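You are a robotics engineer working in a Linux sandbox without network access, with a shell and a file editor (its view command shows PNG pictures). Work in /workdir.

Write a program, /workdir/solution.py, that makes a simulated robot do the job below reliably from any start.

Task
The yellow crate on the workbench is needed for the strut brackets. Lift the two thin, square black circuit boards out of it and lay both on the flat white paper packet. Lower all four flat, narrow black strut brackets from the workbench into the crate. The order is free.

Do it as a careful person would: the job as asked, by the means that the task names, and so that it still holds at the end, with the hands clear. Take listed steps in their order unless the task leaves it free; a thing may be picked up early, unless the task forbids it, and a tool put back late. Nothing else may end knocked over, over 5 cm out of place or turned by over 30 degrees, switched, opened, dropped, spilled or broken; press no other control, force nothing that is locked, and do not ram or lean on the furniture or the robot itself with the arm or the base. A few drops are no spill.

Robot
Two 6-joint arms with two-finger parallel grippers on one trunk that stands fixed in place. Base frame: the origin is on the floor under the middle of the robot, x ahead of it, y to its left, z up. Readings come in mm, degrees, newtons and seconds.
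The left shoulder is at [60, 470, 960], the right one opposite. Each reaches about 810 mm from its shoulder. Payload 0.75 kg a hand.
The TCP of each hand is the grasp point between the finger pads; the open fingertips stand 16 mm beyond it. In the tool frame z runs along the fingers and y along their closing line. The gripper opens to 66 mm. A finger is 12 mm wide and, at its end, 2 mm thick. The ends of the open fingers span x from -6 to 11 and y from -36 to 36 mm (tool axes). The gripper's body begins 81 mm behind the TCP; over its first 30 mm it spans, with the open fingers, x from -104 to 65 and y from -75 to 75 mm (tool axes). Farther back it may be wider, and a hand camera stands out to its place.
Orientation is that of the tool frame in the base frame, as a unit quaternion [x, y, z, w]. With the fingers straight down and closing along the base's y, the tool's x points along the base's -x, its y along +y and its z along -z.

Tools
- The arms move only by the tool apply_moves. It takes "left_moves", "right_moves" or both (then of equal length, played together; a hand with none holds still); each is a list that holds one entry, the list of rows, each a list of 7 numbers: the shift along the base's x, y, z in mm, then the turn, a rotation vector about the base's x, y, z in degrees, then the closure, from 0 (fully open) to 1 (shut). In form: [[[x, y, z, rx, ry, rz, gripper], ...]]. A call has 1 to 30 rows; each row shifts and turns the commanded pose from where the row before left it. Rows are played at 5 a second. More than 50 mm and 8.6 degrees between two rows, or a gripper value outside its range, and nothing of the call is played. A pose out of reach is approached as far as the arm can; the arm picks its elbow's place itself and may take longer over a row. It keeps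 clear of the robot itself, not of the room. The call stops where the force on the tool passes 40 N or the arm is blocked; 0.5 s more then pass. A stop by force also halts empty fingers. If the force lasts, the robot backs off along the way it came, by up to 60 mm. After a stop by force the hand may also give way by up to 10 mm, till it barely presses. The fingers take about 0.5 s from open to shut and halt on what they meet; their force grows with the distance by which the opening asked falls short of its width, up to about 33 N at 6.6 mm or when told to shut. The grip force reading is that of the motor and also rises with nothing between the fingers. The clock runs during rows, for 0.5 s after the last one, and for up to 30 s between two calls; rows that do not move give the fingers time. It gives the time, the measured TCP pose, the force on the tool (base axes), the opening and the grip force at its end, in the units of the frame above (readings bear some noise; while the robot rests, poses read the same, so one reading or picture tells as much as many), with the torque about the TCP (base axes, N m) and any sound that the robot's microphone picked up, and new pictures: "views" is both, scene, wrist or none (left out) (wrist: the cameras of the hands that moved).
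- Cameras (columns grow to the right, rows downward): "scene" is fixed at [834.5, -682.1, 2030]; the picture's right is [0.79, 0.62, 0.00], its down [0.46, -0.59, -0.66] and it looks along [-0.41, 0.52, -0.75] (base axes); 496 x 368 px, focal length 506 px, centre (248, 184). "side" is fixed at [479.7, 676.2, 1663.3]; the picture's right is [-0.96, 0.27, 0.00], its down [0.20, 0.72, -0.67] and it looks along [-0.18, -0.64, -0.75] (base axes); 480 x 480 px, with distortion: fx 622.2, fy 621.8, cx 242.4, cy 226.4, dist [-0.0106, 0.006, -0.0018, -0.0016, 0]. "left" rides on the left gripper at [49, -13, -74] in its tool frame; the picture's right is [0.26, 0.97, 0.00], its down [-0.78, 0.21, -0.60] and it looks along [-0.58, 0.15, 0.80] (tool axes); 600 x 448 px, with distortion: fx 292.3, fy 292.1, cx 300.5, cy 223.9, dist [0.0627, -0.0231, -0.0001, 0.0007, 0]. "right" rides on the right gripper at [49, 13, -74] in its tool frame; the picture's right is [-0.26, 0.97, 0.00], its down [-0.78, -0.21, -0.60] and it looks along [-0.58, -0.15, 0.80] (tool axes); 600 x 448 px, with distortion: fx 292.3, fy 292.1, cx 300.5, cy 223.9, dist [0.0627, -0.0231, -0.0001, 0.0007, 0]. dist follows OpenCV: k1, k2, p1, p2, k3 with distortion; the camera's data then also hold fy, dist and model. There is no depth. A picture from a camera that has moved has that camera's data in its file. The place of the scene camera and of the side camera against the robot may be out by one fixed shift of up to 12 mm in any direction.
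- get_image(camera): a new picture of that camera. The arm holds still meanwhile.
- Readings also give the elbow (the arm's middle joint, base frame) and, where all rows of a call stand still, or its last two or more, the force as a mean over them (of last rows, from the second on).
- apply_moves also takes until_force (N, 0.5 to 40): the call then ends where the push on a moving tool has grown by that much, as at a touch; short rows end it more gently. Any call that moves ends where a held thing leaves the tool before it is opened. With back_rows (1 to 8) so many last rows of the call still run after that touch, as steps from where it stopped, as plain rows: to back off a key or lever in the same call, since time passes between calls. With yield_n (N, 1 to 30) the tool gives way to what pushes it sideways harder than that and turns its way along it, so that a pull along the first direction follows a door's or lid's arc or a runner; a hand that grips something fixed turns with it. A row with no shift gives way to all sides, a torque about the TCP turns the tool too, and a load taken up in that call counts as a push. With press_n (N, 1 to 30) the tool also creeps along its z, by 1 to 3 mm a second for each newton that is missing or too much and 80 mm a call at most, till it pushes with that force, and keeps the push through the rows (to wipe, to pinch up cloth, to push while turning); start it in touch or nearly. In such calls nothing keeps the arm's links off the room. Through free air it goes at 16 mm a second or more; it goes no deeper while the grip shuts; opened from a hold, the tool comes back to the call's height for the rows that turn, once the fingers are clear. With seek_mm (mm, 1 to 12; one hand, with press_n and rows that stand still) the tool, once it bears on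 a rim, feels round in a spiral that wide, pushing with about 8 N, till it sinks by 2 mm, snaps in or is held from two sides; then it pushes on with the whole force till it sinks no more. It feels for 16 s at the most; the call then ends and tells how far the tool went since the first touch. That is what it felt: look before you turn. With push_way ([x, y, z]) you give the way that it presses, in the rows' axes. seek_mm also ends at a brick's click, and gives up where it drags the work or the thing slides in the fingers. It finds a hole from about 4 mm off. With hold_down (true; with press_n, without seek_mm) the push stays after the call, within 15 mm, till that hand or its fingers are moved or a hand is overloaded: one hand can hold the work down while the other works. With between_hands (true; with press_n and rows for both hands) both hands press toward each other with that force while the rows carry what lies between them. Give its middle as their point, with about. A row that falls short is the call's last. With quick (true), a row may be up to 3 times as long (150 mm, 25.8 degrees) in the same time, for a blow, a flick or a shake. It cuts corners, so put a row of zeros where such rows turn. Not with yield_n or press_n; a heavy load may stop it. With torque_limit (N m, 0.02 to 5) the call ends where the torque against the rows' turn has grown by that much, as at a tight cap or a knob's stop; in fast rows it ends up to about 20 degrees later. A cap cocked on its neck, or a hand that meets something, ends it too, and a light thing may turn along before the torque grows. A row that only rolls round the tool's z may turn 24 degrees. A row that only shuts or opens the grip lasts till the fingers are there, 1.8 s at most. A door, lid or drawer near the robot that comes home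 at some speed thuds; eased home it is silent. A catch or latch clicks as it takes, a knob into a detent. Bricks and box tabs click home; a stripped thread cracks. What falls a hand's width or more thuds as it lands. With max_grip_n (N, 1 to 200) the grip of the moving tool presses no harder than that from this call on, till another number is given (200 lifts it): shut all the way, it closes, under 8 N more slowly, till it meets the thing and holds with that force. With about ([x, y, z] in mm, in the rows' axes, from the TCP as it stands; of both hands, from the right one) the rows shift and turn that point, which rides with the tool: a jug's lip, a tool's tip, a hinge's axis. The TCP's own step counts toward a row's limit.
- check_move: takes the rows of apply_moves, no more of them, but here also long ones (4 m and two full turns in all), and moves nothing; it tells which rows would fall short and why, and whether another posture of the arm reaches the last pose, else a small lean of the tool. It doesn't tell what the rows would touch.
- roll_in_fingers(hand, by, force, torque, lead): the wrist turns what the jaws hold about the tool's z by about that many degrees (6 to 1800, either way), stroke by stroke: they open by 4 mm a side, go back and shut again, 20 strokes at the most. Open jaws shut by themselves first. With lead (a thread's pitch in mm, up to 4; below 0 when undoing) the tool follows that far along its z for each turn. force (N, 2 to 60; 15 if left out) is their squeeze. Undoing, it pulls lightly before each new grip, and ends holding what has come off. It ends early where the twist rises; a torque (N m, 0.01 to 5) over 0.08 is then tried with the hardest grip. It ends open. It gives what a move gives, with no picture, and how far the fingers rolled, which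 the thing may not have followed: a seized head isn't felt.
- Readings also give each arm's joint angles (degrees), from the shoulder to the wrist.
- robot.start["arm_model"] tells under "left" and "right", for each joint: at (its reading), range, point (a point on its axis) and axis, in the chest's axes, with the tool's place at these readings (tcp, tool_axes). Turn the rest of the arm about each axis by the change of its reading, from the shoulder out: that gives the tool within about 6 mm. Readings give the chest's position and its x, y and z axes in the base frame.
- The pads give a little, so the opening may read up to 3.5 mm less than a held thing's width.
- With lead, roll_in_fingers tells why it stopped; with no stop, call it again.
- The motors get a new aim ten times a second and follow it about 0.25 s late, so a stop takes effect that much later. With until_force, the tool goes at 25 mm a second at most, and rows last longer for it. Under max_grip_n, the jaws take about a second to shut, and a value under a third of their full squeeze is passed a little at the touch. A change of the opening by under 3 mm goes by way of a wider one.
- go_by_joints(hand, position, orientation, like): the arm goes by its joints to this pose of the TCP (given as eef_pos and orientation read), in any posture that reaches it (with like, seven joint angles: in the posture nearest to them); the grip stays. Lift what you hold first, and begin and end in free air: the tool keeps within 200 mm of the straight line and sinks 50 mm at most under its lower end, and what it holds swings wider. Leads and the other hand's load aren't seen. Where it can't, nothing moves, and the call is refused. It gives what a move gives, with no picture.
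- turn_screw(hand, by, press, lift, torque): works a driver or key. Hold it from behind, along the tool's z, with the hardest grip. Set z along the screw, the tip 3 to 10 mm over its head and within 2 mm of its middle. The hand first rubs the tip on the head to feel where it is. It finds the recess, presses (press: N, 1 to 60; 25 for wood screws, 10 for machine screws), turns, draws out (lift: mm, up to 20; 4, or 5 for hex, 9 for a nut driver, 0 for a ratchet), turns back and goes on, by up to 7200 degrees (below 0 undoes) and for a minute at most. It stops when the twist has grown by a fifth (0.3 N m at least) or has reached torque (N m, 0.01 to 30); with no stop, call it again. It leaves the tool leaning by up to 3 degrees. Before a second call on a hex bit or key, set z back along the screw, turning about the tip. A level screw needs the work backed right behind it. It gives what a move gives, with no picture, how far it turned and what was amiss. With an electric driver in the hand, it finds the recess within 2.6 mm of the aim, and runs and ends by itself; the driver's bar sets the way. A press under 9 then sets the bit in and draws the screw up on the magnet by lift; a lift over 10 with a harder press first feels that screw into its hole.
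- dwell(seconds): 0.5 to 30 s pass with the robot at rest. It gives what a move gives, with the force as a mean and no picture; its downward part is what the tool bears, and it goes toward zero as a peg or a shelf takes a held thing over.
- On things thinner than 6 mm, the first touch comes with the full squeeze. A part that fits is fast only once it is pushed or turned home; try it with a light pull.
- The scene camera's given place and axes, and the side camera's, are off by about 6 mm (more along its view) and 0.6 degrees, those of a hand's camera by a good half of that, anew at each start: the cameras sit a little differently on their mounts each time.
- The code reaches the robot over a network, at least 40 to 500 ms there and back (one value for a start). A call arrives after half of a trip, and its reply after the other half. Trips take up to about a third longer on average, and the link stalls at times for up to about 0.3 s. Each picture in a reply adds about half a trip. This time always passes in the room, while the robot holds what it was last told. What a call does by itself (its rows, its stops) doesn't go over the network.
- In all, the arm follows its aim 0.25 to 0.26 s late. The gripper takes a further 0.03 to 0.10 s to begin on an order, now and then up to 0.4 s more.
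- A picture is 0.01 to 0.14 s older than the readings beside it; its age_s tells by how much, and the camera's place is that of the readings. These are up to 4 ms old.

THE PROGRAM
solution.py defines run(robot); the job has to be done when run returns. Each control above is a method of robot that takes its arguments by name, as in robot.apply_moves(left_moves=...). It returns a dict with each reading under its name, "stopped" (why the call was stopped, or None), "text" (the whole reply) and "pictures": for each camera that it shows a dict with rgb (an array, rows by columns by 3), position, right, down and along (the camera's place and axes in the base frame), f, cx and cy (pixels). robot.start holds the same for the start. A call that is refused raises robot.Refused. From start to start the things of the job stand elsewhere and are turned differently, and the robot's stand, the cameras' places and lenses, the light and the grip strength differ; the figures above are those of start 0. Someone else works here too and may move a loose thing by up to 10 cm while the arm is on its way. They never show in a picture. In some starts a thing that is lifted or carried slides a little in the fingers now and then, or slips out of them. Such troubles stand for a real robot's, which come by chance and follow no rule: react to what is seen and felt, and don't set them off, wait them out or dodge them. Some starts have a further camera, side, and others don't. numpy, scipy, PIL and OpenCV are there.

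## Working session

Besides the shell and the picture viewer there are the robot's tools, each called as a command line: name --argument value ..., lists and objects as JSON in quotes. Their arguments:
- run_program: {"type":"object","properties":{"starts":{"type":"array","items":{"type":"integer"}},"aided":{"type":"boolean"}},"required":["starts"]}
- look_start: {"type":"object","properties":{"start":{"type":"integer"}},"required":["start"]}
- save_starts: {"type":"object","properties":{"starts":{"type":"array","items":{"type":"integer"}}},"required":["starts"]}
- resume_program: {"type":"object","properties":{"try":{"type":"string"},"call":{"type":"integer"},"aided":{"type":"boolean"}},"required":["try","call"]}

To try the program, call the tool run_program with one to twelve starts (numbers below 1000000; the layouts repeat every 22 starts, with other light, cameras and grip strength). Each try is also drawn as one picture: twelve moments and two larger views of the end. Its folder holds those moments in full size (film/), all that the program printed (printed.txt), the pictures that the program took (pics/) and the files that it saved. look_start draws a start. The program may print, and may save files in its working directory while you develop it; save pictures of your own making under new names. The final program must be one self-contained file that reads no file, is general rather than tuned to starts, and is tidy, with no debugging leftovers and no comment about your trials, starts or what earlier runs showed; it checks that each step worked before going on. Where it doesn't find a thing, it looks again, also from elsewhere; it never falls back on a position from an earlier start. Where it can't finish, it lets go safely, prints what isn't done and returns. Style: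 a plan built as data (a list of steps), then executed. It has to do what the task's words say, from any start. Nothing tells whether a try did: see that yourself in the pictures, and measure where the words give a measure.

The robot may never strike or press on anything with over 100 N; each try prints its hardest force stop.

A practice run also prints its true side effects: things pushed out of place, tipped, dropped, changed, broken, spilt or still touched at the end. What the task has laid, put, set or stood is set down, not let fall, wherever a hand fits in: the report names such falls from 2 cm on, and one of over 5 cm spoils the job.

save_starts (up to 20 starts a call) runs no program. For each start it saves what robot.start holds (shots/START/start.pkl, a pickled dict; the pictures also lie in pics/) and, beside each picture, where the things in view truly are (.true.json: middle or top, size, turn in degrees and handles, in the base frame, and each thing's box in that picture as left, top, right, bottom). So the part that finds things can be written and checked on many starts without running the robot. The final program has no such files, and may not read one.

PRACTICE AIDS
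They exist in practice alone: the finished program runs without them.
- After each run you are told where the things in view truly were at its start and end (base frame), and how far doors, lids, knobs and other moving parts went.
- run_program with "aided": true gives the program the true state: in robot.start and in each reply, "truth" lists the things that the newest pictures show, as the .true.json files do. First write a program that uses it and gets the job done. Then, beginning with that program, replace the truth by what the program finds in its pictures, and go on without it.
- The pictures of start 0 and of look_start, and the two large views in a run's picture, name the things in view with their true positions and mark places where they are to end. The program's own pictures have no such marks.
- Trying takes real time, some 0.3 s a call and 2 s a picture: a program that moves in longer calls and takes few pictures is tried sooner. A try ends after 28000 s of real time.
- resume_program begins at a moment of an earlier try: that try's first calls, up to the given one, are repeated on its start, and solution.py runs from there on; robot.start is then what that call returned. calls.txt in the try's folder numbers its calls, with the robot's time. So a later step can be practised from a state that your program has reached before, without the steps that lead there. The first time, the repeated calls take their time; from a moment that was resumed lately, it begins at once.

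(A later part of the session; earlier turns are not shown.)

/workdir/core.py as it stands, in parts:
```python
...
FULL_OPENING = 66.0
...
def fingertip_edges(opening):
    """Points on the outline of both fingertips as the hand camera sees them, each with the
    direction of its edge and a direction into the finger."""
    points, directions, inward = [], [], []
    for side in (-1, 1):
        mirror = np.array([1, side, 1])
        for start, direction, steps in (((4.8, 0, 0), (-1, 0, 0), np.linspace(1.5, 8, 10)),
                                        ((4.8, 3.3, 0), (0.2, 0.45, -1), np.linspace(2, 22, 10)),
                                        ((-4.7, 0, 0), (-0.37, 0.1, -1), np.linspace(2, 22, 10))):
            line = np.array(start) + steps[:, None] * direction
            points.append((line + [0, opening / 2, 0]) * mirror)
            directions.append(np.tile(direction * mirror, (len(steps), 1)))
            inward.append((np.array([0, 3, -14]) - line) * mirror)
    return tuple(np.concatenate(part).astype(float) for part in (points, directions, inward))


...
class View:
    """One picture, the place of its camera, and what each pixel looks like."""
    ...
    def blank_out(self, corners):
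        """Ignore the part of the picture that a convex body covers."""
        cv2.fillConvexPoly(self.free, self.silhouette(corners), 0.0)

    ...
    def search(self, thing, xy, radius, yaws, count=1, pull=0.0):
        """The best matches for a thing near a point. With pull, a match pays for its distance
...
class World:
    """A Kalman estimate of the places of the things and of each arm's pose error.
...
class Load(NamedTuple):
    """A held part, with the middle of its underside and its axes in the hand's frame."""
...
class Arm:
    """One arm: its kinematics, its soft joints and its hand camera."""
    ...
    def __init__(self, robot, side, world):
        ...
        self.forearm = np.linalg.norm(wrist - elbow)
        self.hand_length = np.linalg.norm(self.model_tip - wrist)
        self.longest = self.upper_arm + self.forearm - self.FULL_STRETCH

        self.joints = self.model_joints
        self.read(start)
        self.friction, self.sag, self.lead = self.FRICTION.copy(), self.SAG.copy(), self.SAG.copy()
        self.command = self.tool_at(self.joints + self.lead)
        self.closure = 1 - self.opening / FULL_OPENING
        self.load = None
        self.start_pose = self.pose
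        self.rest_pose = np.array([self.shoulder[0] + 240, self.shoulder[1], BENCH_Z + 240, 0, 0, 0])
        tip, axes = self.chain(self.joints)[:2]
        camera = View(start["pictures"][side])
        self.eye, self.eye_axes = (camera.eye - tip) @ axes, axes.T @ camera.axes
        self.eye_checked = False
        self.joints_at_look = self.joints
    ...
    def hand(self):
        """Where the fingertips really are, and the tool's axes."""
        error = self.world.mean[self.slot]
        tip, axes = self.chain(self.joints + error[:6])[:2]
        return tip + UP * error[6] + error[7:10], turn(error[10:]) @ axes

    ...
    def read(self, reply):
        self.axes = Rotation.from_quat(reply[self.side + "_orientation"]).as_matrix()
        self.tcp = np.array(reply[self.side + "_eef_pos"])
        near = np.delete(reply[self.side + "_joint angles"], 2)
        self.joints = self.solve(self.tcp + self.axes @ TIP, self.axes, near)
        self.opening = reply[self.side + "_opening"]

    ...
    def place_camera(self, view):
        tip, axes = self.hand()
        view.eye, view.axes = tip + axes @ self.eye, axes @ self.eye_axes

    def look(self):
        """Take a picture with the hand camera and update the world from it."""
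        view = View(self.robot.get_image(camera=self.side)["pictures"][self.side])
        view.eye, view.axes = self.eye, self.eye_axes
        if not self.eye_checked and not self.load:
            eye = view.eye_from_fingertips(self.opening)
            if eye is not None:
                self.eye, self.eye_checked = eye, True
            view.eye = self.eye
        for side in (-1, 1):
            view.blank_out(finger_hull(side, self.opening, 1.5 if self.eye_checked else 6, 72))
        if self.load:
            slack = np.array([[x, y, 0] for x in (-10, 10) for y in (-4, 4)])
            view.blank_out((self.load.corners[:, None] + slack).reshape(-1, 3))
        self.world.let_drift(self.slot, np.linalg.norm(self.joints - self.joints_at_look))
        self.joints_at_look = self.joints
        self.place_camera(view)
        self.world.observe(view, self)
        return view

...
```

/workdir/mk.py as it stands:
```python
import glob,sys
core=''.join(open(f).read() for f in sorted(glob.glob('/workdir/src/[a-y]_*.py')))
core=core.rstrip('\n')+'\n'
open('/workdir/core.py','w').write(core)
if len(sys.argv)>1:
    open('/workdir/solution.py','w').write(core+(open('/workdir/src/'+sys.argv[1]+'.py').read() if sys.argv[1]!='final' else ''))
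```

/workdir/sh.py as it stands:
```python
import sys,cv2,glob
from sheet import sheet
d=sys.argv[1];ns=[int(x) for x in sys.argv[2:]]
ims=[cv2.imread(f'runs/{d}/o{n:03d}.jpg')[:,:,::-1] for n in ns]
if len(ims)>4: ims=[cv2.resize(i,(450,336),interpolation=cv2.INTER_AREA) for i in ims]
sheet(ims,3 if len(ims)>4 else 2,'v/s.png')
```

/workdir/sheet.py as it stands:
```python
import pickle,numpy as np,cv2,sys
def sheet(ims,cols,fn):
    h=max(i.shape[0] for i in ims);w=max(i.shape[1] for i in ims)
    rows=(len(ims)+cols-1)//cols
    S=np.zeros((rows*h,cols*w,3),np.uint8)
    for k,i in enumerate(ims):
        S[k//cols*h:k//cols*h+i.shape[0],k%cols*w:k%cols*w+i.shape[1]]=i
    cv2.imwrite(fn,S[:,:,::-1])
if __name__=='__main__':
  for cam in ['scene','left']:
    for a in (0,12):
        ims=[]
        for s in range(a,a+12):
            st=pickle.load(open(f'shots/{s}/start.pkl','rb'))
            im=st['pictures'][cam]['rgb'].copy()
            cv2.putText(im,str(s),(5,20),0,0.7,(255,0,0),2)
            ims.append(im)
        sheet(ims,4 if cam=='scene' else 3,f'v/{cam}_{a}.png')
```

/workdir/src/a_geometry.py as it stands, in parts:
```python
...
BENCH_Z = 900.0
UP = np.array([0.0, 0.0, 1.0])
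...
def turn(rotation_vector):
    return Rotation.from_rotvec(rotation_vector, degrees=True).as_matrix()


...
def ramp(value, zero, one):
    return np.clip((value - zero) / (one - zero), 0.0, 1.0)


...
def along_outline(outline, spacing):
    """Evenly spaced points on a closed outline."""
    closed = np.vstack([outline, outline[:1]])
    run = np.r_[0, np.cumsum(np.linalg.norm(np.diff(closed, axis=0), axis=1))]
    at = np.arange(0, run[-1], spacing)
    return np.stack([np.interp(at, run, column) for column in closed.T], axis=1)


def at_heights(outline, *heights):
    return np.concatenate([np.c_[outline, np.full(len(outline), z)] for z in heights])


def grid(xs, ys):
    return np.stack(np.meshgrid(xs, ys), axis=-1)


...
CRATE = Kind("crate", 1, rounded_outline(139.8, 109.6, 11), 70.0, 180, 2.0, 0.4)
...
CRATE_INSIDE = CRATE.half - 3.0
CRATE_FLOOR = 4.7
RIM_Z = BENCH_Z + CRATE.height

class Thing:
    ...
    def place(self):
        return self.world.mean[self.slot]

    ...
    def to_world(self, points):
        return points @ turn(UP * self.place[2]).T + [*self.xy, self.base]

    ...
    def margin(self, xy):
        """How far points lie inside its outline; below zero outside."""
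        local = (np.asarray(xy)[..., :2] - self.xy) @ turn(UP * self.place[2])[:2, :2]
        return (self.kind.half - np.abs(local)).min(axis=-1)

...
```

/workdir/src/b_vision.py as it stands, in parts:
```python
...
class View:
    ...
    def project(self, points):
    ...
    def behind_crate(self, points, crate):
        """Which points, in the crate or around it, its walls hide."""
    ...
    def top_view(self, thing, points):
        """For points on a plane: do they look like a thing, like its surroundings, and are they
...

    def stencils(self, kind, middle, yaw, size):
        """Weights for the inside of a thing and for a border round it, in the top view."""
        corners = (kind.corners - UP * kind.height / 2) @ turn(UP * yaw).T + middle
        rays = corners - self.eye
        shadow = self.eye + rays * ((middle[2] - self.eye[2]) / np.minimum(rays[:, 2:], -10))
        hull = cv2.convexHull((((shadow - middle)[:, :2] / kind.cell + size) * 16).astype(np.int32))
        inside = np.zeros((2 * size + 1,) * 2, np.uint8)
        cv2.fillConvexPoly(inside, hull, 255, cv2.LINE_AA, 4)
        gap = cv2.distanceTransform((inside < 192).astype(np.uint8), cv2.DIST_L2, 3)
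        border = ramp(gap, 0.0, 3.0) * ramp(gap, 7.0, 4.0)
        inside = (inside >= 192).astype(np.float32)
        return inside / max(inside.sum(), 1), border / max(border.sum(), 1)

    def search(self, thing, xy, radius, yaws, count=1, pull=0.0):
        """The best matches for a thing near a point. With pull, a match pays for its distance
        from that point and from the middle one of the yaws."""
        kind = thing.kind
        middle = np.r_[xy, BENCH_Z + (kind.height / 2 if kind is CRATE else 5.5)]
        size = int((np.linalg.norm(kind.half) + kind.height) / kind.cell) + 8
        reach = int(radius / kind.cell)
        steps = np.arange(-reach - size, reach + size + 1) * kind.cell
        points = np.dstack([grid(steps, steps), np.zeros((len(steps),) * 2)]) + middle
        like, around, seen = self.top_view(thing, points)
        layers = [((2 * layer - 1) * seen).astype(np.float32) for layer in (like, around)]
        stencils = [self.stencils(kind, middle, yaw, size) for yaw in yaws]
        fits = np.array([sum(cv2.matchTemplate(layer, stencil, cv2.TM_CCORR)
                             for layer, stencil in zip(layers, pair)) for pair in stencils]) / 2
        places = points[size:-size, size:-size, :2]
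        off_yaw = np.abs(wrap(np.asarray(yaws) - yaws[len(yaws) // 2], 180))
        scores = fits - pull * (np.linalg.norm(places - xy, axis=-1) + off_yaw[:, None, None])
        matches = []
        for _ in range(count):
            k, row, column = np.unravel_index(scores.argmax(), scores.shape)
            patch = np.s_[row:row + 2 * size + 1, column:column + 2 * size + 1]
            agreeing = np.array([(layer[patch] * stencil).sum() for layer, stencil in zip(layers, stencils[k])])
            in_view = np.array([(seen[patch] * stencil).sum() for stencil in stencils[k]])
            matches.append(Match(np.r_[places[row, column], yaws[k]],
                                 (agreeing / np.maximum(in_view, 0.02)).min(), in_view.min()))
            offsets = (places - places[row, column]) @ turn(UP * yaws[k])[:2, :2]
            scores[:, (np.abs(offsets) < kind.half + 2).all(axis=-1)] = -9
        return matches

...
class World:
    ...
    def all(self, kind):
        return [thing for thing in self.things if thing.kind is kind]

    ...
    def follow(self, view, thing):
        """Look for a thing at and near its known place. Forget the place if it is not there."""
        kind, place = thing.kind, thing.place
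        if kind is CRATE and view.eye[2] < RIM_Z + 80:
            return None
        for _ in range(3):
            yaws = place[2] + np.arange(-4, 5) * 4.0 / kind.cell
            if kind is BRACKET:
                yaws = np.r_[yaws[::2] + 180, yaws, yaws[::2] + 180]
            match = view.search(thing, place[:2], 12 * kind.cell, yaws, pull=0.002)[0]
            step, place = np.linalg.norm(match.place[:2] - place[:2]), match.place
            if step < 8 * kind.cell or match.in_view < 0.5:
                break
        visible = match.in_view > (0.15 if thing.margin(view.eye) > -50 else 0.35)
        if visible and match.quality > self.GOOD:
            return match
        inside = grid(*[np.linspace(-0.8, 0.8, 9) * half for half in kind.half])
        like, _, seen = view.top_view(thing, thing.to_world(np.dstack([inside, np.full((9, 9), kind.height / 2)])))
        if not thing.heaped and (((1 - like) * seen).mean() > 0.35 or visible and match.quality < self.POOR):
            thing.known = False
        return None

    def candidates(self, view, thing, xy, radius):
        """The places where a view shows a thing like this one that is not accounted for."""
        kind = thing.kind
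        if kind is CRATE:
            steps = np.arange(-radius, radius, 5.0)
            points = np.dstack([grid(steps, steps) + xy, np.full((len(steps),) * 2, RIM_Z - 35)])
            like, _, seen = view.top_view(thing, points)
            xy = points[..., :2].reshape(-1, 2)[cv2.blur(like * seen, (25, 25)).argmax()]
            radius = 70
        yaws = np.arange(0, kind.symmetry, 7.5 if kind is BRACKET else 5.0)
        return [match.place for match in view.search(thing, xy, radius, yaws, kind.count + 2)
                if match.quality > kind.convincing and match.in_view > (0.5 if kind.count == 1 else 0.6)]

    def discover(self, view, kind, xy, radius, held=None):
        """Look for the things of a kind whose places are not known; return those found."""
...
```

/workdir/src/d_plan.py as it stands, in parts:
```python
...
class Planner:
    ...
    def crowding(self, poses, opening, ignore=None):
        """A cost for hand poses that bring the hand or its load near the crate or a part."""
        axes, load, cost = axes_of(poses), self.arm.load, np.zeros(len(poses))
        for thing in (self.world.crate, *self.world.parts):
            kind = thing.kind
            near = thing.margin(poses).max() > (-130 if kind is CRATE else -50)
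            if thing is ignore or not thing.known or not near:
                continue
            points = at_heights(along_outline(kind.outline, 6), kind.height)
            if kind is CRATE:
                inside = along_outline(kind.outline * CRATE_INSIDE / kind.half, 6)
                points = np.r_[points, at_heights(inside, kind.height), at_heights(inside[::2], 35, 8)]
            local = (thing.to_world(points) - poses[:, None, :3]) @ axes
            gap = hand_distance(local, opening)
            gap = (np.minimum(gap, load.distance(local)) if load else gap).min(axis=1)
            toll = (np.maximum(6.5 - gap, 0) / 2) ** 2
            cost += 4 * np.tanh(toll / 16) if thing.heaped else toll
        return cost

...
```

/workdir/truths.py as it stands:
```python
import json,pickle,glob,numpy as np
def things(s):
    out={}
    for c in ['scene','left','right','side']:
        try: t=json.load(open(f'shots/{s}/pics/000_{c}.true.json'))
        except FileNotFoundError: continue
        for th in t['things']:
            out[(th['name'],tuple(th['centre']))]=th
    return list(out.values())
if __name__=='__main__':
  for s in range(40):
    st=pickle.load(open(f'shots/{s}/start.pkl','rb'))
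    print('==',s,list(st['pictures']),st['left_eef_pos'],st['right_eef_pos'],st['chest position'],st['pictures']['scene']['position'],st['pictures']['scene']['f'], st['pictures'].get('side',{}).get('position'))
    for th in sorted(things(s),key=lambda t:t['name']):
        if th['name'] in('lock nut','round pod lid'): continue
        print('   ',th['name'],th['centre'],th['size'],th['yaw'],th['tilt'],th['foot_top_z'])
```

```bash
cd /workdir && for s in 0 1 3 5 15; do echo "== $s"; grep -v "  move\|opening" runs/009_start$s/printed.txt | grep "touch\|STOP\|^[a-zN]\|discovered" | cut -c1-130 | awk '{printf "%s | ", $0} END {print ""}' | sed 's/ off \[[^]]*\] F \[[^]]*\]//g; s/  */ /g' | cut -c1-2600; done
```

```text
== 0
[1 0s] discovered crate 0 [286. 186. 45.] | [1 0s] discovered packet 1 [522. 254. -25.] | [1 0s] discovered bracket 4 [461. 129. -82.5] | [1 0s] discovered bracket 5 [ 409. 120. -172.5] | [1 0s] discovered bracket 6 [441. 76. -82.5] | [1 0s] discovered bracket 7 [432. 161. -82.5] | [4 8s] discovered packet 1 [528.2 253.7 -25. ] | [4 8s] discovered bracket 4 [465.2 131.7 -82.5] | [4 8s] discovered bracket 6 [443.2 80.7 -82.5] | [4 8s] discovered bracket 7 [436.2 165.7 -82.5] | [4 8s] discovered bracket 5 [ 413.2 124.7 -180. ] | [10 17s] discovered crate 0 [290.6 188.4 45. ] | [10 17s] discovered board 2 [310.1 207.8 -45. ] | [10 17s] discovered board 3 [274.1 171.8 -45. ] | [22 35s] touch 1.7 | [34 54s] touch 0.4 | [51 77s] touch 1.1 | [63 96s] touch 0.0 | [78 115s] touch -0.1 | [90 134s] touch 0.2 | [105 154s] touch 0.3 | [118 174s] touch -1.5 | [132 193s] touch -0.3 | [144 212s] touch -0.2 | [158 230s] touch 0.2 | [169 249s] touch 8.7 | 
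== 1
[1 0s] discovered crate 0 [432. -74. 0.] | [1 0s] discovered packet 1 [ 626. -202. -20.] | [1 0s] discovered board 2 [410. -75. 0.] | [1 0s] discovered bracket 4 [ 474. -208. 142.5] | [1 0s] discovered bracket 5 [ 517. -238. -127.5] | [1 0s] discovered bracket 6 [ 519. -195. -127.5] | [1 0s] discovered bracket 7 [ 466. -262. -120.] | [4 7s] discovered packet 1 [ 620.5 -199.5 -15. ] | [4 7s] discovered bracket 7 [ 468.5 -262.5 -120. ] | [4 7s] discovered bracket 5 [ 518.5 -237.5 -127.5] | [4 7s] discovered bracket 4 [ 474.5 -209.5 142.5] | [4 7s] discovered bracket 6 [ 518.5 -193.5 -120. ] | [18 32s] discovered crate 0 [446. -70.6 -5. ] | [18 32s] discovered board 3 [469.9 -69.7 0. ] | [18 32s] discovered board 2 [418.9 -70.7 0. ] | [30 51s] touch 0.6 | [44 72s] touch -0.5 | [61 97s] touch 1.4 | [76 119s] touch -5.3 | [90 140s] touch -0.1 | [102 159s] touch 0.6 | [106 164s] discovered bracket 4 [ 479.4 -202.1 135. ] | [116 180s] touch -0.1 | [129 201s] touch -1.6 | [144 223s] touch -0.5 | [162 253s] discovered crate 0 [434. -69. 0.] | [172 270s] touch 8.8 | [176 275s] discovered bracket 4 [ 479.8 -202.8 135. ] | [189 295s] touch 0.3 | [207 327s] discovered crate 0 [433. -69. -0.] | [226 360s] discovered crate 0 [433. -69. -0.] | [245 393s] discovered crate 0 [433. -69. 0.] | [260 418s] touch -3.2 | 
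== 3
[1 0s] discovered crate 0 [381. -17. 0.] | [1 0s] discovered packet 1 [ 587. -143. -70.] | [1 0s] discovered bracket 4 [ 467. -182. -127.5] | [1 0s] discovered bracket 5 [ 423. -151. 142.5] | [1 0s] discovered bracket 6 [ 468. -138. -127.5] | [2 0s] discovered bracket 7 [ 400. -198. -127.5] | [4 8s] discovered packet 1 [ 587.4 -161.5 -70. ] | [4 8s] discovered bracket 7 [ 420.4 -215.5 -127.5] | [4 8s] discovered bracket 4 [ 472.4 -193.5 -127.5] | [4 8s] discovered bracket 6 [ 474.4 -150.5 -127.5] | [4 8s] discovered bracket 5 [ 428.4 -162.5 142.5] | [10 20s] discovered crate 0 [393.2 -21.7 0. ] | [10 20s] discovered board 2 [424. -19.8 0. ] | [10 20s] discovered board 3 [373. -18.8 0. ] | [23 40s] touch 0.9 | [39 64s] touch -2.6 | [58 94s] touch -0.9 | [71 115s] touch -0.4 | [78 126s] discovered bracket 5 [ 432.7 -155.6 142.5] | [85 137s] touch -0.2 | [102 163s] touch -0.5 | [116 185s] touch -0.4 | [128 206s] touch -0.2 | [147 234s] touch -0.2 | [162 259s] touch -1.5 | [176 280s] touch 0.2 | [189 304s] touch 8.6 | 
== 5
[1 0s] discovered crate 0 [387. -12. 0.] | [1 0s] discovered packet 1 [ 563. -222. -80.] | [1 0s] discovered board 2 [412. -13. 0.] | [1 0s] discovered bracket 4 [ 469. -180. -127.5] | [1 0s] discovered bracket 5 [ 424. -149. 142.5] | [1 0s] discovered bracket 6 [ 470. -136. -127.5] | [1 0s] discovered bracket 7 [ 417. -204. -127.5] | [4 6s] discovered packet 1 [ 556.4 -225. -85. ] | [4 6s] discovered bracket 4 [ 468.4 -181. -127.5] | [4 6s] discovered bracket 6 [ 470.4 -138. -127.5] | [4 6s] discovered bracket 7 [ 416.4 -203. -127.5] | [4 6s] discovered bracket 5 [ 425.4 -151. 142.5] | [10 16s] discovered crate 0 [381.4 -19.6 0. ] | [10 16s] discovered board 3 [365.1 -18. 0. ] | [10 16s] discovered board 2 [417.1 -18. 0. ] | [24 35s] touch 0.1 | [36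 52s] touch 0.6 | [53 76s] touch 1.2 | [67 95s] touch -1.1 | [81 113s] touch -0.2 | [93 131s] touch 0.2 | [97 136s] discovered bracket 5 [ 424.2 -151.5 135. ] | [102 145s] discovered bracket 4 [ 472.3 -177.1 -127.5] | [107 151s] touch -0.4 | [122 172s] touch 0.3 | [138 192s] touch -0.3 | [152 212s] touch -3.9 | [166 230s] touch 0.3 | [180 253s] touch 8.3 | 
== 15
[1 0s] discovered crate 0 [319. -67. 0.] | [1 0s] discovered packet 1 [ 511. -247. -75.] | [1 0s] discovered bracket 4 [ 405. -233. -127.5] | [1 0s] discovered bracket 5 [ 361. -202. 142.5] | [1 0s] discovered bracket 6 [ 353. -257. -127.5] | [1 0s] discovered bracket 7 [ 406. -189. -127.5] | [4 7s] discovered packet 1 [ 535.4 -255.4 -75. ] | [4 7s] discovered bracket 4 [ 430.4 -244.4 -127.5] | [4 7s] discovered bracket 5 [ 385.4 -215.4 142.5] | [4 7s] discovered bracket 6 [ 379.4 -268.4 -120. ] | [4 7s] discovered bracket 7 [ 429.4 -201.4 -127.5] | [10 19s] discovered crate 0 [346.2 -72.9 0. ] | [10 19s] discovered board 2 [376.8 -71.2 0. ] | [10 19s] discovered board 3 [324.8 -71.2 0. ] | [23 39s] touch 0.5 | [35 58s] touch -0.3 | [52 84s] touch 1.8 | [65 105s] touch -1.9 | [79 125s] touch 0.5 | [91 146s] touch -0.5 | [105 167s] touch 0.1 | [118 189s] touch -1.8 | [132 210s] touch 0.2 | [146 233s] touch -4.9 | [160 254s] touch 1.0 | [171 275s] touch 7.9 | 
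```

View /workdir/runs/009_start1/film.png

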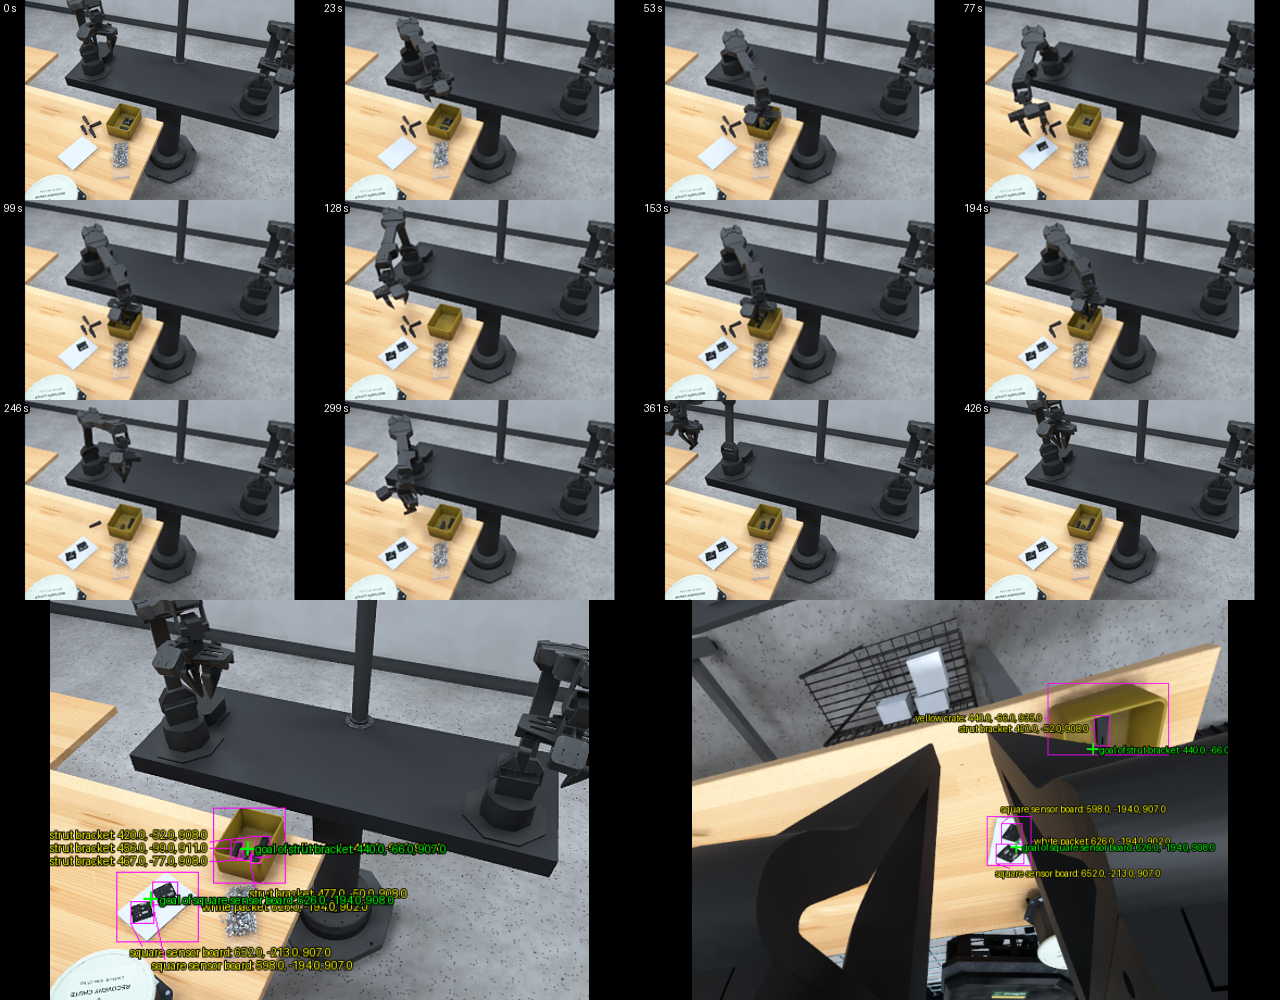

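```bash
cd /workdir && grep "look" runs/009_start1/printed.txt | sed -n '4,9p;36,62p' | cut -c1-150; python3 sh.py 009_start1 4 5 40 41 42 43 44 45 46
```

```text
[10 18s] look 4 [ 391  -89 1040   22    5    0] -k--ssks br0.82/0.92 br0.87/0.40 br0.78/1.00
[12 21s] look 5 [ 403 -102 1040   47    4    0] -k--ssss br0.87/0.96 br0.86/0.97 br0.84/0.94 br0.90/0.52
[14 23s] look 6 [ 409 -101 1027   47    4    0] -k--ssss br0.84/0.97 br0.86/0.79 br0.83/0.94 br0.84/0.45
[16 27s] look 7 [ 389  -76 1030    2    7    0] -s--kksk pa0.74/0.65 br0.83/0.43
[18 32s] look 8 [ 431 -117 1032   92    5    2] sksskkkk 
[20 35s] look 9 [ 412 -102 1032   46    5    0] skssssss cr0.53/0.66 bo0.93/1.00 bo0.90/1.00 br0.88/0.99 br0.87/0.80 br0.83/0.93 br0.84/0.41
[122 190s] look 36 [418 -56 996   2  11   4] skkks-kk cr0.78/0.23 br0.83/0.46
[124 194s] look 37 [419 -53 948   2   8   1] kkkkk-kk 
[133 206s] look 38 [421 -53 993   1  11   5] skkkssks cr0.54/0.28 br0.87/0.42 br0.94/1.00 br0.72/0.48
[136 211s] look 39 [ 528 -192  994   54    9    0] kskskksk pa0.89/0.36 bo0.91/0.53 br0.92/0.91
[138 215s] look 40 [ 527 -191  942   54    8    0] kkkksksk br0.90/0.23 br0.94/0.98
[141 218s] look 41 [ 527 -190  915   54    7    0] kkkksksk br0.95/0.37 br0.89/0.97
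[148 229s] look 42 [ 414  -96 1034   46    7    0] -ksssk-k bo0.65/0.40 bo0.82/0.65 br0.83/1.00
[150 231s] look 43 [ 413  -96 1042   46    6    0] -ksssk-k bo0.69/0.49 bo0.77/0.69 br0.88/1.00
[152 233s] look 44 [ 416  -96 1030   47    7    0] -ksssk-k bo0.69/0.44 bo0.84/0.66 br0.87/1.00
[154 236s] look 45 [ 394  -68 1031    1    9    0] -kkkkk-k 
[156 241s] look 46 [ 441 -115 1030   91    8    0] -kkkkk-k 
[158 246s] look 47 [ 352  -92 1101   17   10    0] -kkksk-k br0.77/1.00
[160 249s] look 48 [ 417 -147 1100   77    9    0] -ssssk-k pa0.90/0.62 bo0.62/0.56 bo0.67/1.00 br0.66/0.19
[165 259s] look 49 [460 -82 988   1  14   3] skkkss-k cr0.84/0.19 br0.83/1.00 br0.88/0.19
[167 262s] look 50 [460 -78 946   3  11   0] kkkk-s-k br0.77/0.43
[176 275s] look 51 [463 -78 983   3  14   2] skkkssss cr0.56/0.21 br0.80/0.20 br0.79/0.53 br0.74/0.45
[180 282s] look 52 [ 483 -203  996  -39    8    0] kkkkskkk br0.92/0.89
[182 286s] look 53 [ 482 -203  948  -39    8    0] kkkkskkk br0.90/1.00
[186 290s] look 54 [ 482 -203  916  -39    8    0] kkkkskkk br0.88/1.00
[193 303s] look 55 [ 414  -98 1036   46    6    0] -kss-kkk bo0.67/0.41 bo0.87/0.65
[195 305s] look 56 [ 412  -96 1040   47    6    0] -kss-kkk bo0.72/0.49 bo0.79/0.69
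[197 307s] look 57 [ 416  -97 1033   47    6    0] -kss-kkk bo0.68/0.43 bo0.84/0.66
[199 311s] look 58 [ 392  -68 1029    2    9    0] -kkk-kkk 
[201 315s] look 59 [ 442 -116 1030   91    8    1] -kkk-kkk 
[203 319s] look 60 [ 351  -91 1099   16   10    1] -kkk-kkk 
[205 323s] look 61 [ 417 -147 1102   76    9    0] -sss-kkk pa0.90/0.62 bo0.64/0.60 bo0.67/1.00
[210 333s] look 62 [406 -58 991  -1   7   4] skkk-kkk cr0.65/0.19
```

View /workdir/v/s.png

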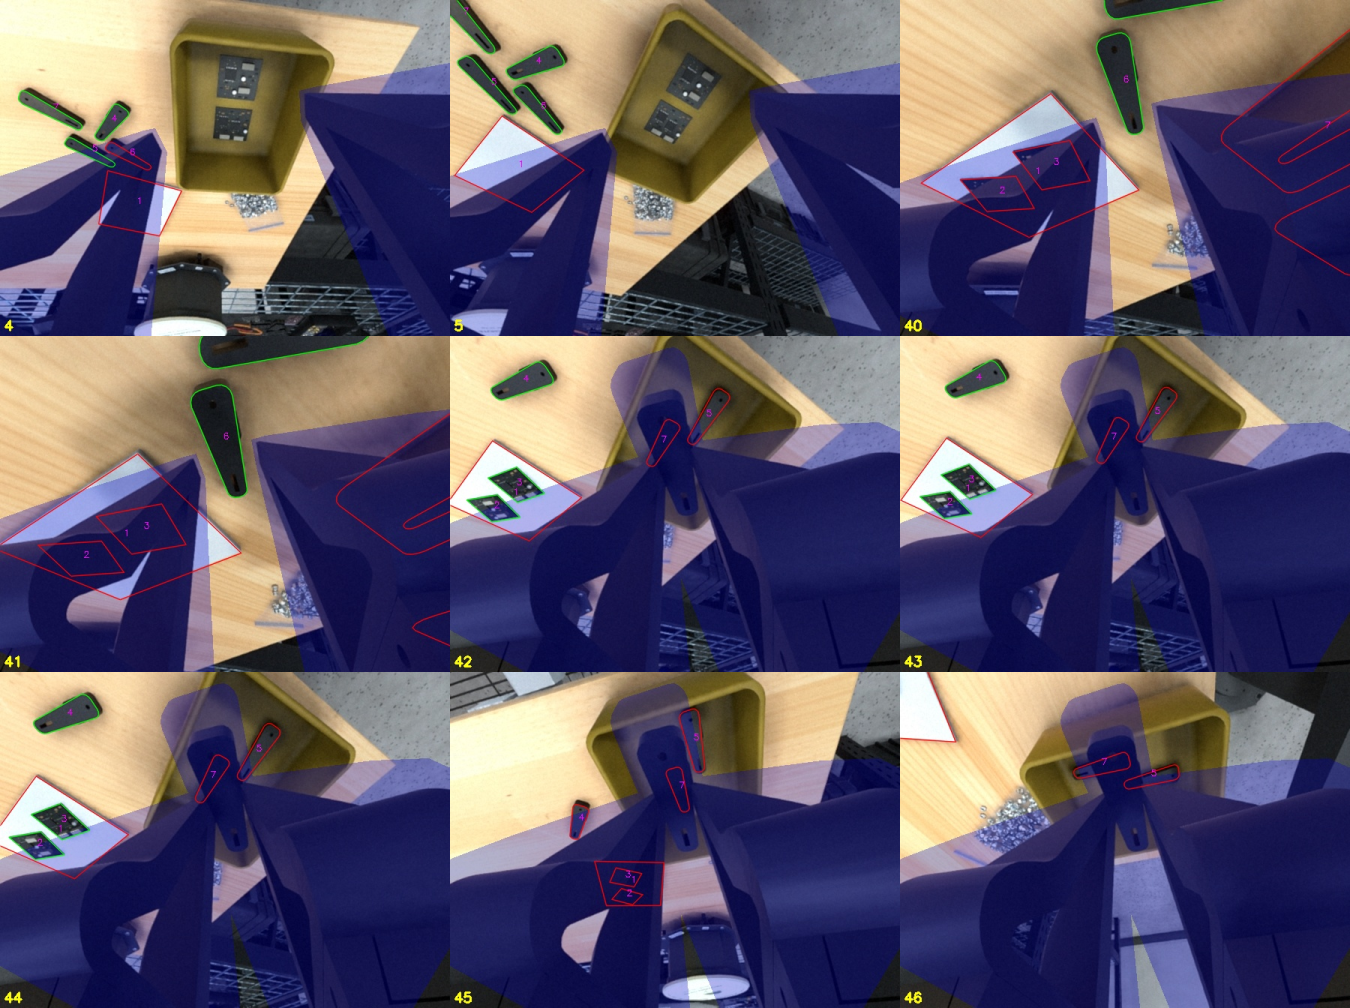

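```bash
cd /workdir && cat > rp.py <<'E'
"""replay of one look of a run: returns view, world, arm as they were before observe"""
import pickle, numpy as np, cv2
from core import *
np.set_printoptions(precision=2,suppress=True,linewidth=200)
class R: pass
_c={}
def load(run):
    if run not in _c:
        _c.clear();_c[run]=(pickle.load(open(f'/workdir/runs/{run}/log.pkl','rb')),pickle.load(open(f'/workdir/runs/{run}/looks.pkl','rb')))
    return _c[run]
def look(run,n):
    L,K=load(run);k=K[n-1];r=R();r.start=L[0][2];w=World();a=Arm(r,k['side'],w)
    w.mean=k['mean'].copy();w.spread=k['spread'].copy()
    for t,kn in zip(w.things,k['known']): t.known=kn
    a.joints=k['joints'];a.opening=k['opening'];a.eye=k['eye'];a.eye_checked=True
    if k['load']: a.load=Load(w.things[k['load'][0]],*k['load'][1:3])
    v=View(L[k['call']][2]['pictures'][k['side']])
    v.eye,v.axes=a.eye,a.eye_axes
    a.blank_out_hand(v)
    a.place_camera(v)
    return v,w,a
E
python3 - <<'E'
p='/workdir/src/c_arm.py';s=open(p).read()
old=s[s.index("        for side in (-1, 1):\n            view.blank_out(finger_hull"):s.index("        self.world.let_drift")]
s=s.replace(old,"        self.blank_out_hand(view)\n")
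s=s.replace("    def look(self):",'''    def blank_out_hand(self, view):
        """Hide the fingers and their load in a view that is placed in the hand's frame."""
'''+old+"\n    def look(self):")
s=s.replace("self.closure = 1 - self.opening / FULL_OPENING","self.closure = max(1 - self.opening / FULL_OPENING, 0.0)")
open(p,'w').write(s)
E
python3 mk.py; cat > t8.py <<'E'
from rp import *
from sheet import sheet
ims=[]
for n in (4,5,42):
    v,w,a=look('009_start1',n)
    print(n,v.level,v.search(w.crate,np.array([444,-66]),40,np.arange(0,180,5.),1))
    ims+= [v.rgb.astype(np.uint8),np.dstack([v.yellow,v.yellow,v.grey]).__mul__(255).astype(np.uint8)]
    if n==4:
        g=cv2.GaussianBlur(v.rgb,(0,0),2)
        for (x,y) in ((330,60),(330,210),(260,150),(380,150),(150,60),(480,40),(300,110)): print((x,y),g[y,x],g[y,x,2]/g[y,x,1],g[y,x,1]/g[y,x,0],g[y,x,1]/v.level)
sheet(ims,2,'v/s.png')
E
python3 t8.py
```

```text
4 218.94562 [Match(place=array([444., -68.,   0.]), quality=np.float32(0.5227135), in_view=np.float32(0.881822))]
(330, 60) [147.16 129.3   64.62] 0.49973023 0.87866354 0.5905691
(330, 210) [65.72 53.65 13.36] 0.24898727 0.8162779 0.2450279
(260, 150) [123.62 109.48  60.64] 0.5539344 0.8855883 0.50002474
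(380, 150) [76.76 62.35 14.45] 0.23184504 0.8122173 0.2847549
(150, 60) [254.46 252.61 209.24] 0.82834226 0.99269915 1.1537383
(480, 40) [242.33 214.06 167.59] 0.7829387 0.88331735 0.9776665
(300, 110) [75.41 81.35 83.29] 1.0238401 1.0787863 0.37157366
5 192.61421 [Match(place=array([444., -72.,   5.]), quality=np.float32(0.49091458), in_view=np.float32(0.70537317))]
42 219.01447 [Match(place=array([434., -58.,  95.]), quality=np.float32(0.046401516), in_view=np.float32(0.2275272))]
```

View /workdir/v/s.png

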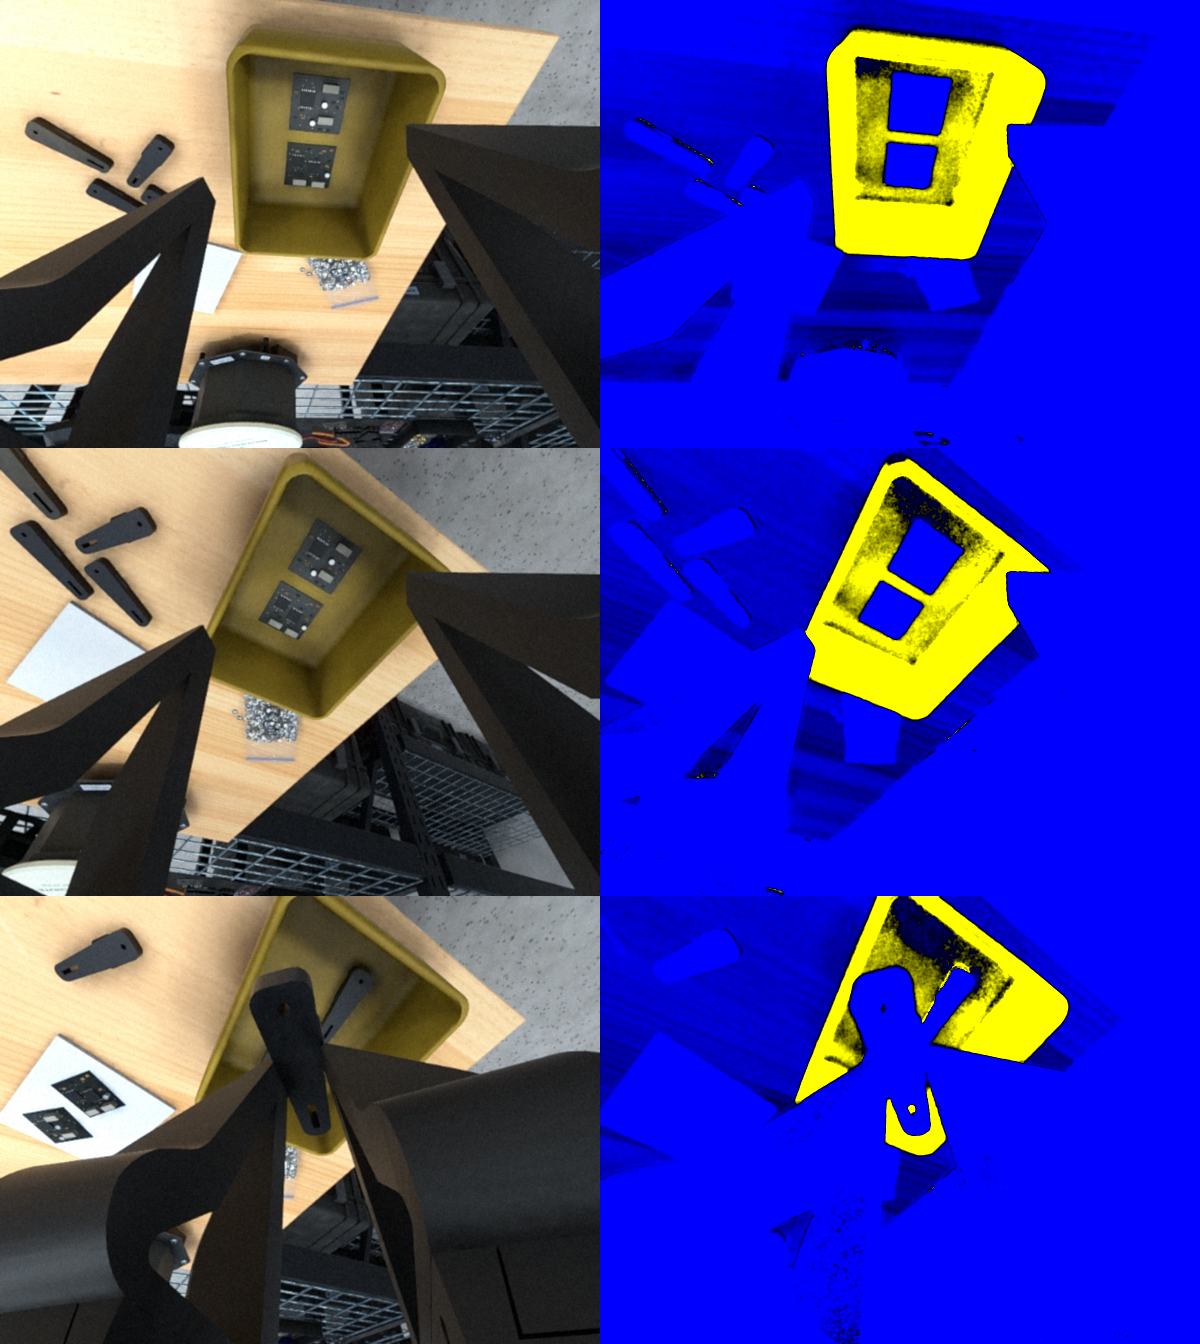

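```bash
cd /workdir && python3 - <<'E'
p='/workdir/src/b_vision.py';s=open(p).read()
a=s.index("    def stencils(");b=s.index("    def search(")
s=s[:a]+'''    def stencils(self, kind, middle, yaw, size):
        """Weights for the inside of a thing and for a border round it, in the top view. The
        crate's floor is left out, for it shines and things lie on it."""
        def covered_by(corners):
            rays = (corners - UP * kind.height / 2) @ turn(UP * yaw).T + middle - self.eye
            shadow = self.eye + rays * ((middle[2] - self.eye[2]) / np.minimum(rays[:, 2:], -10))
            hull = cv2.convexHull((((shadow - middle)[:, :2] / kind.cell + size) * 16).astype(np.int32))
            return cv2.fillConvexPoly(np.zeros((2 * size + 1,) * 2, np.uint8), hull, 255, cv2.LINE_AA, 4) >= 192

        inside = covered_by(kind.corners)
        gap = cv2.distanceTransform(np.uint8(~inside), cv2.DIST_L2, 3)
        border = ramp(gap, 0.0, 3.0) * ramp(gap, 7.0, 4.0)
        if kind is CRATE:
            inside &= ~(covered_by(at_heights(CRATE_OPENING, CRATE_FLOOR))
                        & covered_by(at_heights(CRATE_OPENING, kind.height)))
        return np.float32(inside / max(inside.sum(), 1)), border / max(border.sum(), 1)

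'''+s[b:]
s=s.replace("            radius = 70\n","            radius = 100\n")
old=s[s.index("        inside = grid(*[np.linspace(-0.8, 0.8, 9)"):s.index("        return None\n\n    def candidates")]
s=s.replace(old,'''        inside = (at_heights(along_outline(0.97 * kind.outline, 8), kind.height - 4) if kind is CRATE else
                  at_heights(grid(*np.outer(kind.half, np.linspace(-0.8, 0.8, 9))).reshape(-1, 2), kind.height / 2))
        like, _, seen = view.top_view(thing, thing.to_world(inside)[None])
        if not thing.heaped and (((1 - like) * seen).mean() > 0.35 or visible and match.quality < self.POOR):
            thing.known = False
''')
open(p,'w').write(s)
p='/workdir/src/a_geometry.py';s=open(p).read()
s=s.replace("CRATE_FLOOR = 4.7\n","CRATE_OPENING = CRATE.outline * CRATE_INSIDE / CRATE.half\nCRATE_FLOOR = 4.7\n")
open(p,'w').write(s)
p='/workdir/src/d_plan.py';s=open(p).read()
s=s.replace("along_outline(kind.outline * CRATE_INSIDE / kind.half, 6)","along_outline(CRATE_OPENING, 6)")
open(p,'w').write(s)
E
python3 mk.py; cat > t8.py <<'E'
from rp import *
import sys
for run in sys.argv[1:]:
    L,K=load(run);qs=[];fl=[];bo=[];wo=[];lost=[]
    for n in range(2,len(K)+1):
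        v,w,a=look(run,n)
        w2=World();w2.mean=K[min(n,len(K)-1)]['mean']
        if not w.crate.known:
            if v.eye[2]>1050:
                tip,axes=a.hand();ahead=(tip + axes[:, 2] * (BENCH_Z - tip[2]) / axes[2, 2])[:2]
                lost.append((n,len(w.discover(v,CRATE,ahead,90+(tip[2]-BENCH_Z)*0.7))))
            continue
        if v.eye[2]<1050: continue
        m=v.search(w.crate,w.crate.xy,24,w.crate.place[2]+np.arange(-4,5)*2.,pull=0.002)[0]
        if m.in_view>0.15: qs.append(m.quality)
        r,g,b=cv2.split(cv2.GaussianBlur(v.rgb,(0,0),1.5)+2);bl=b/g
        pts=w.crate.to_world(np.dstack([grid(np.arange(-60,61,2.),np.arange(-45,46,2.)),np.full((46,61),CRATE_FLOOR)]))
        px=v.project(pts).astype(np.float32);S=lambda l:cv2.remap(l,px,None,cv2.INTER_LINEAR)
        ok=(S(v.free)>0.99)&~v.behind_crate(pts,w.crate)
        mar=np.max([p.margin(pts) if p.known else -99+0*pts[...,0] for p in w.parts],axis=0)
        if all(p.known or (a.load and p is a.load.thing) for p in w.parts):
            if (ok&(mar<-8)).sum()>200: fl.append(np.percentile(S(bl)[ok&(mar<-8)],90))
            if (ok&(mar>3)).sum()>40: bo.append(np.percentile(S(bl)[ok&(mar>3)],20))
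        wo.append(np.median(bl[v.wood>0.9]))
    print(run,'crate q',np.percentile(qs,[0,10,50]),'floor90',np.percentile(fl,[50,100]),'part20',np.percentile(bo,[0,10,50]),'wood',np.percentile(wo,[0,50,100]),lost)
E
python3 t8.py 009_start0 009_start1 009_start3 009_start5 009_start15 008_start2
```

```text
009_start0 crate q [0.84 0.88 0.92] floor90 [0.54 0.57] part20 [0.79 0.83 0.86] wood [0.7  0.72 0.76] [(2, 0), (3, 0), (4, 1)]
009_start1 crate q [0.79 0.8  0.86] floor90 [0.6  0.88] part20 [0.67 0.7  0.98] wood [0.75 0.78 0.78] [(2, 0), (3, 0), (4, 1), (5, 1), (6, 1), (7, 1), (8, 1), (43, 0), (44, 0), (45, 0), (46, 0), (47, 0), (48, 0), (56, 0), (57, 0), (58, 0), (59, 0), (60, 0), (61, 0), (64, 0), (65, 0), (66, 0), (67, 0), (68, 0), (69, 0), (72, 0), (73, 0), (74, 0), (75, 0), (76, 0), (77, 0)]
009_start3 crate q [0.81 0.84 0.91] floor90 [0.57 0.66] part20 [0.83 0.85 0.91] wood [0.7  0.73 0.74] [(2, 0), (3, 0), (4, 1)]
009_start5 crate q [0.8  0.87 0.93] floor90 [0.55 0.65] part20 [0.84 0.89 0.92] wood [0.69 0.72 0.73] [(2, 0), (3, 0), (4, 1)]
009_start15 crate q [0.82 0.84 0.91] floor90 [0.54 0.58] part20 [0.82 0.86 0.91] wood [0.69 0.72 0.74] [(2, 0), (3, 0), (4, 1)]
008_start2 crate q [0.84 0.88 0.92] floor90 [0.52 0.62] part20 [0.74 0.83 0.9 ] wood [0.66 0.69 0.71] [(2, 0), (3, 0), (4, 1)]
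```

```bash
cd /workdir && cat > t9.py <<'E'
from rp import *
from truths import things
out={}
for s in range(40):
    st=pickle.load(open(f'shots/{s}/start.pkl','rb'));T=things(s)
    c=[x for x in T if x['name']=='yellow crate'][0]['centre'];p=[x for x in T if x['name']=='white packet'][0]['centre']
    for cam,pic in st['pictures'].items():
        v=View(pic);r,g,b=cv2.split(cv2.GaussianBlur(v.rgb,(0,0),1.0)+2)
        m=(b/g>0.55)&(b<0.85*r)&(g>0.68*r)&(g>110)&(r<250)
        if m.mean()>0.02: out.setdefault(cam,[]).append((np.median((b/g)[m]),np.median((g/r)[m]),np.median(g[m]),m.mean()))
for k,v in out.items(): print(k,len(v),'\n',np.percentile(v,[0,10,50,90,100],axis=0).T)
E
python3 t9.py
```

```text
scene 40 
 [[  0.68   0.7    0.73   0.77   0.8 ]
 [  0.76   0.78   0.81   0.86   0.87]
 [149.51 171.72 185.91 199.21 211.42]
 [  0.03   0.07   0.19   0.28   0.41]]
right 40 
 [[  0.68   0.7    0.73   0.78   0.91]
 [  0.73   0.77   0.82   0.87   0.92]
 [138.47 159.61 179.51 197.52 211.13]
 [  0.05   0.08   0.28   0.36   0.42]]
left 9 
 [[  0.72   0.73   0.9    0.91   0.92]
 [  0.78   0.8    0.89   0.9    0.91]
 [118.98 122.02 143.75 181.54 184.23]
 [  0.02   0.03   0.06   0.24   0.27]]
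side 39 
 [[  0.67   0.69   0.73   0.78   0.79]
 [  0.75   0.77   0.81   0.86   0.95]
 [161.59 171.73 181.41 198.93 211.05]
 [  0.04   0.07   0.24   0.34   0.43]]
```

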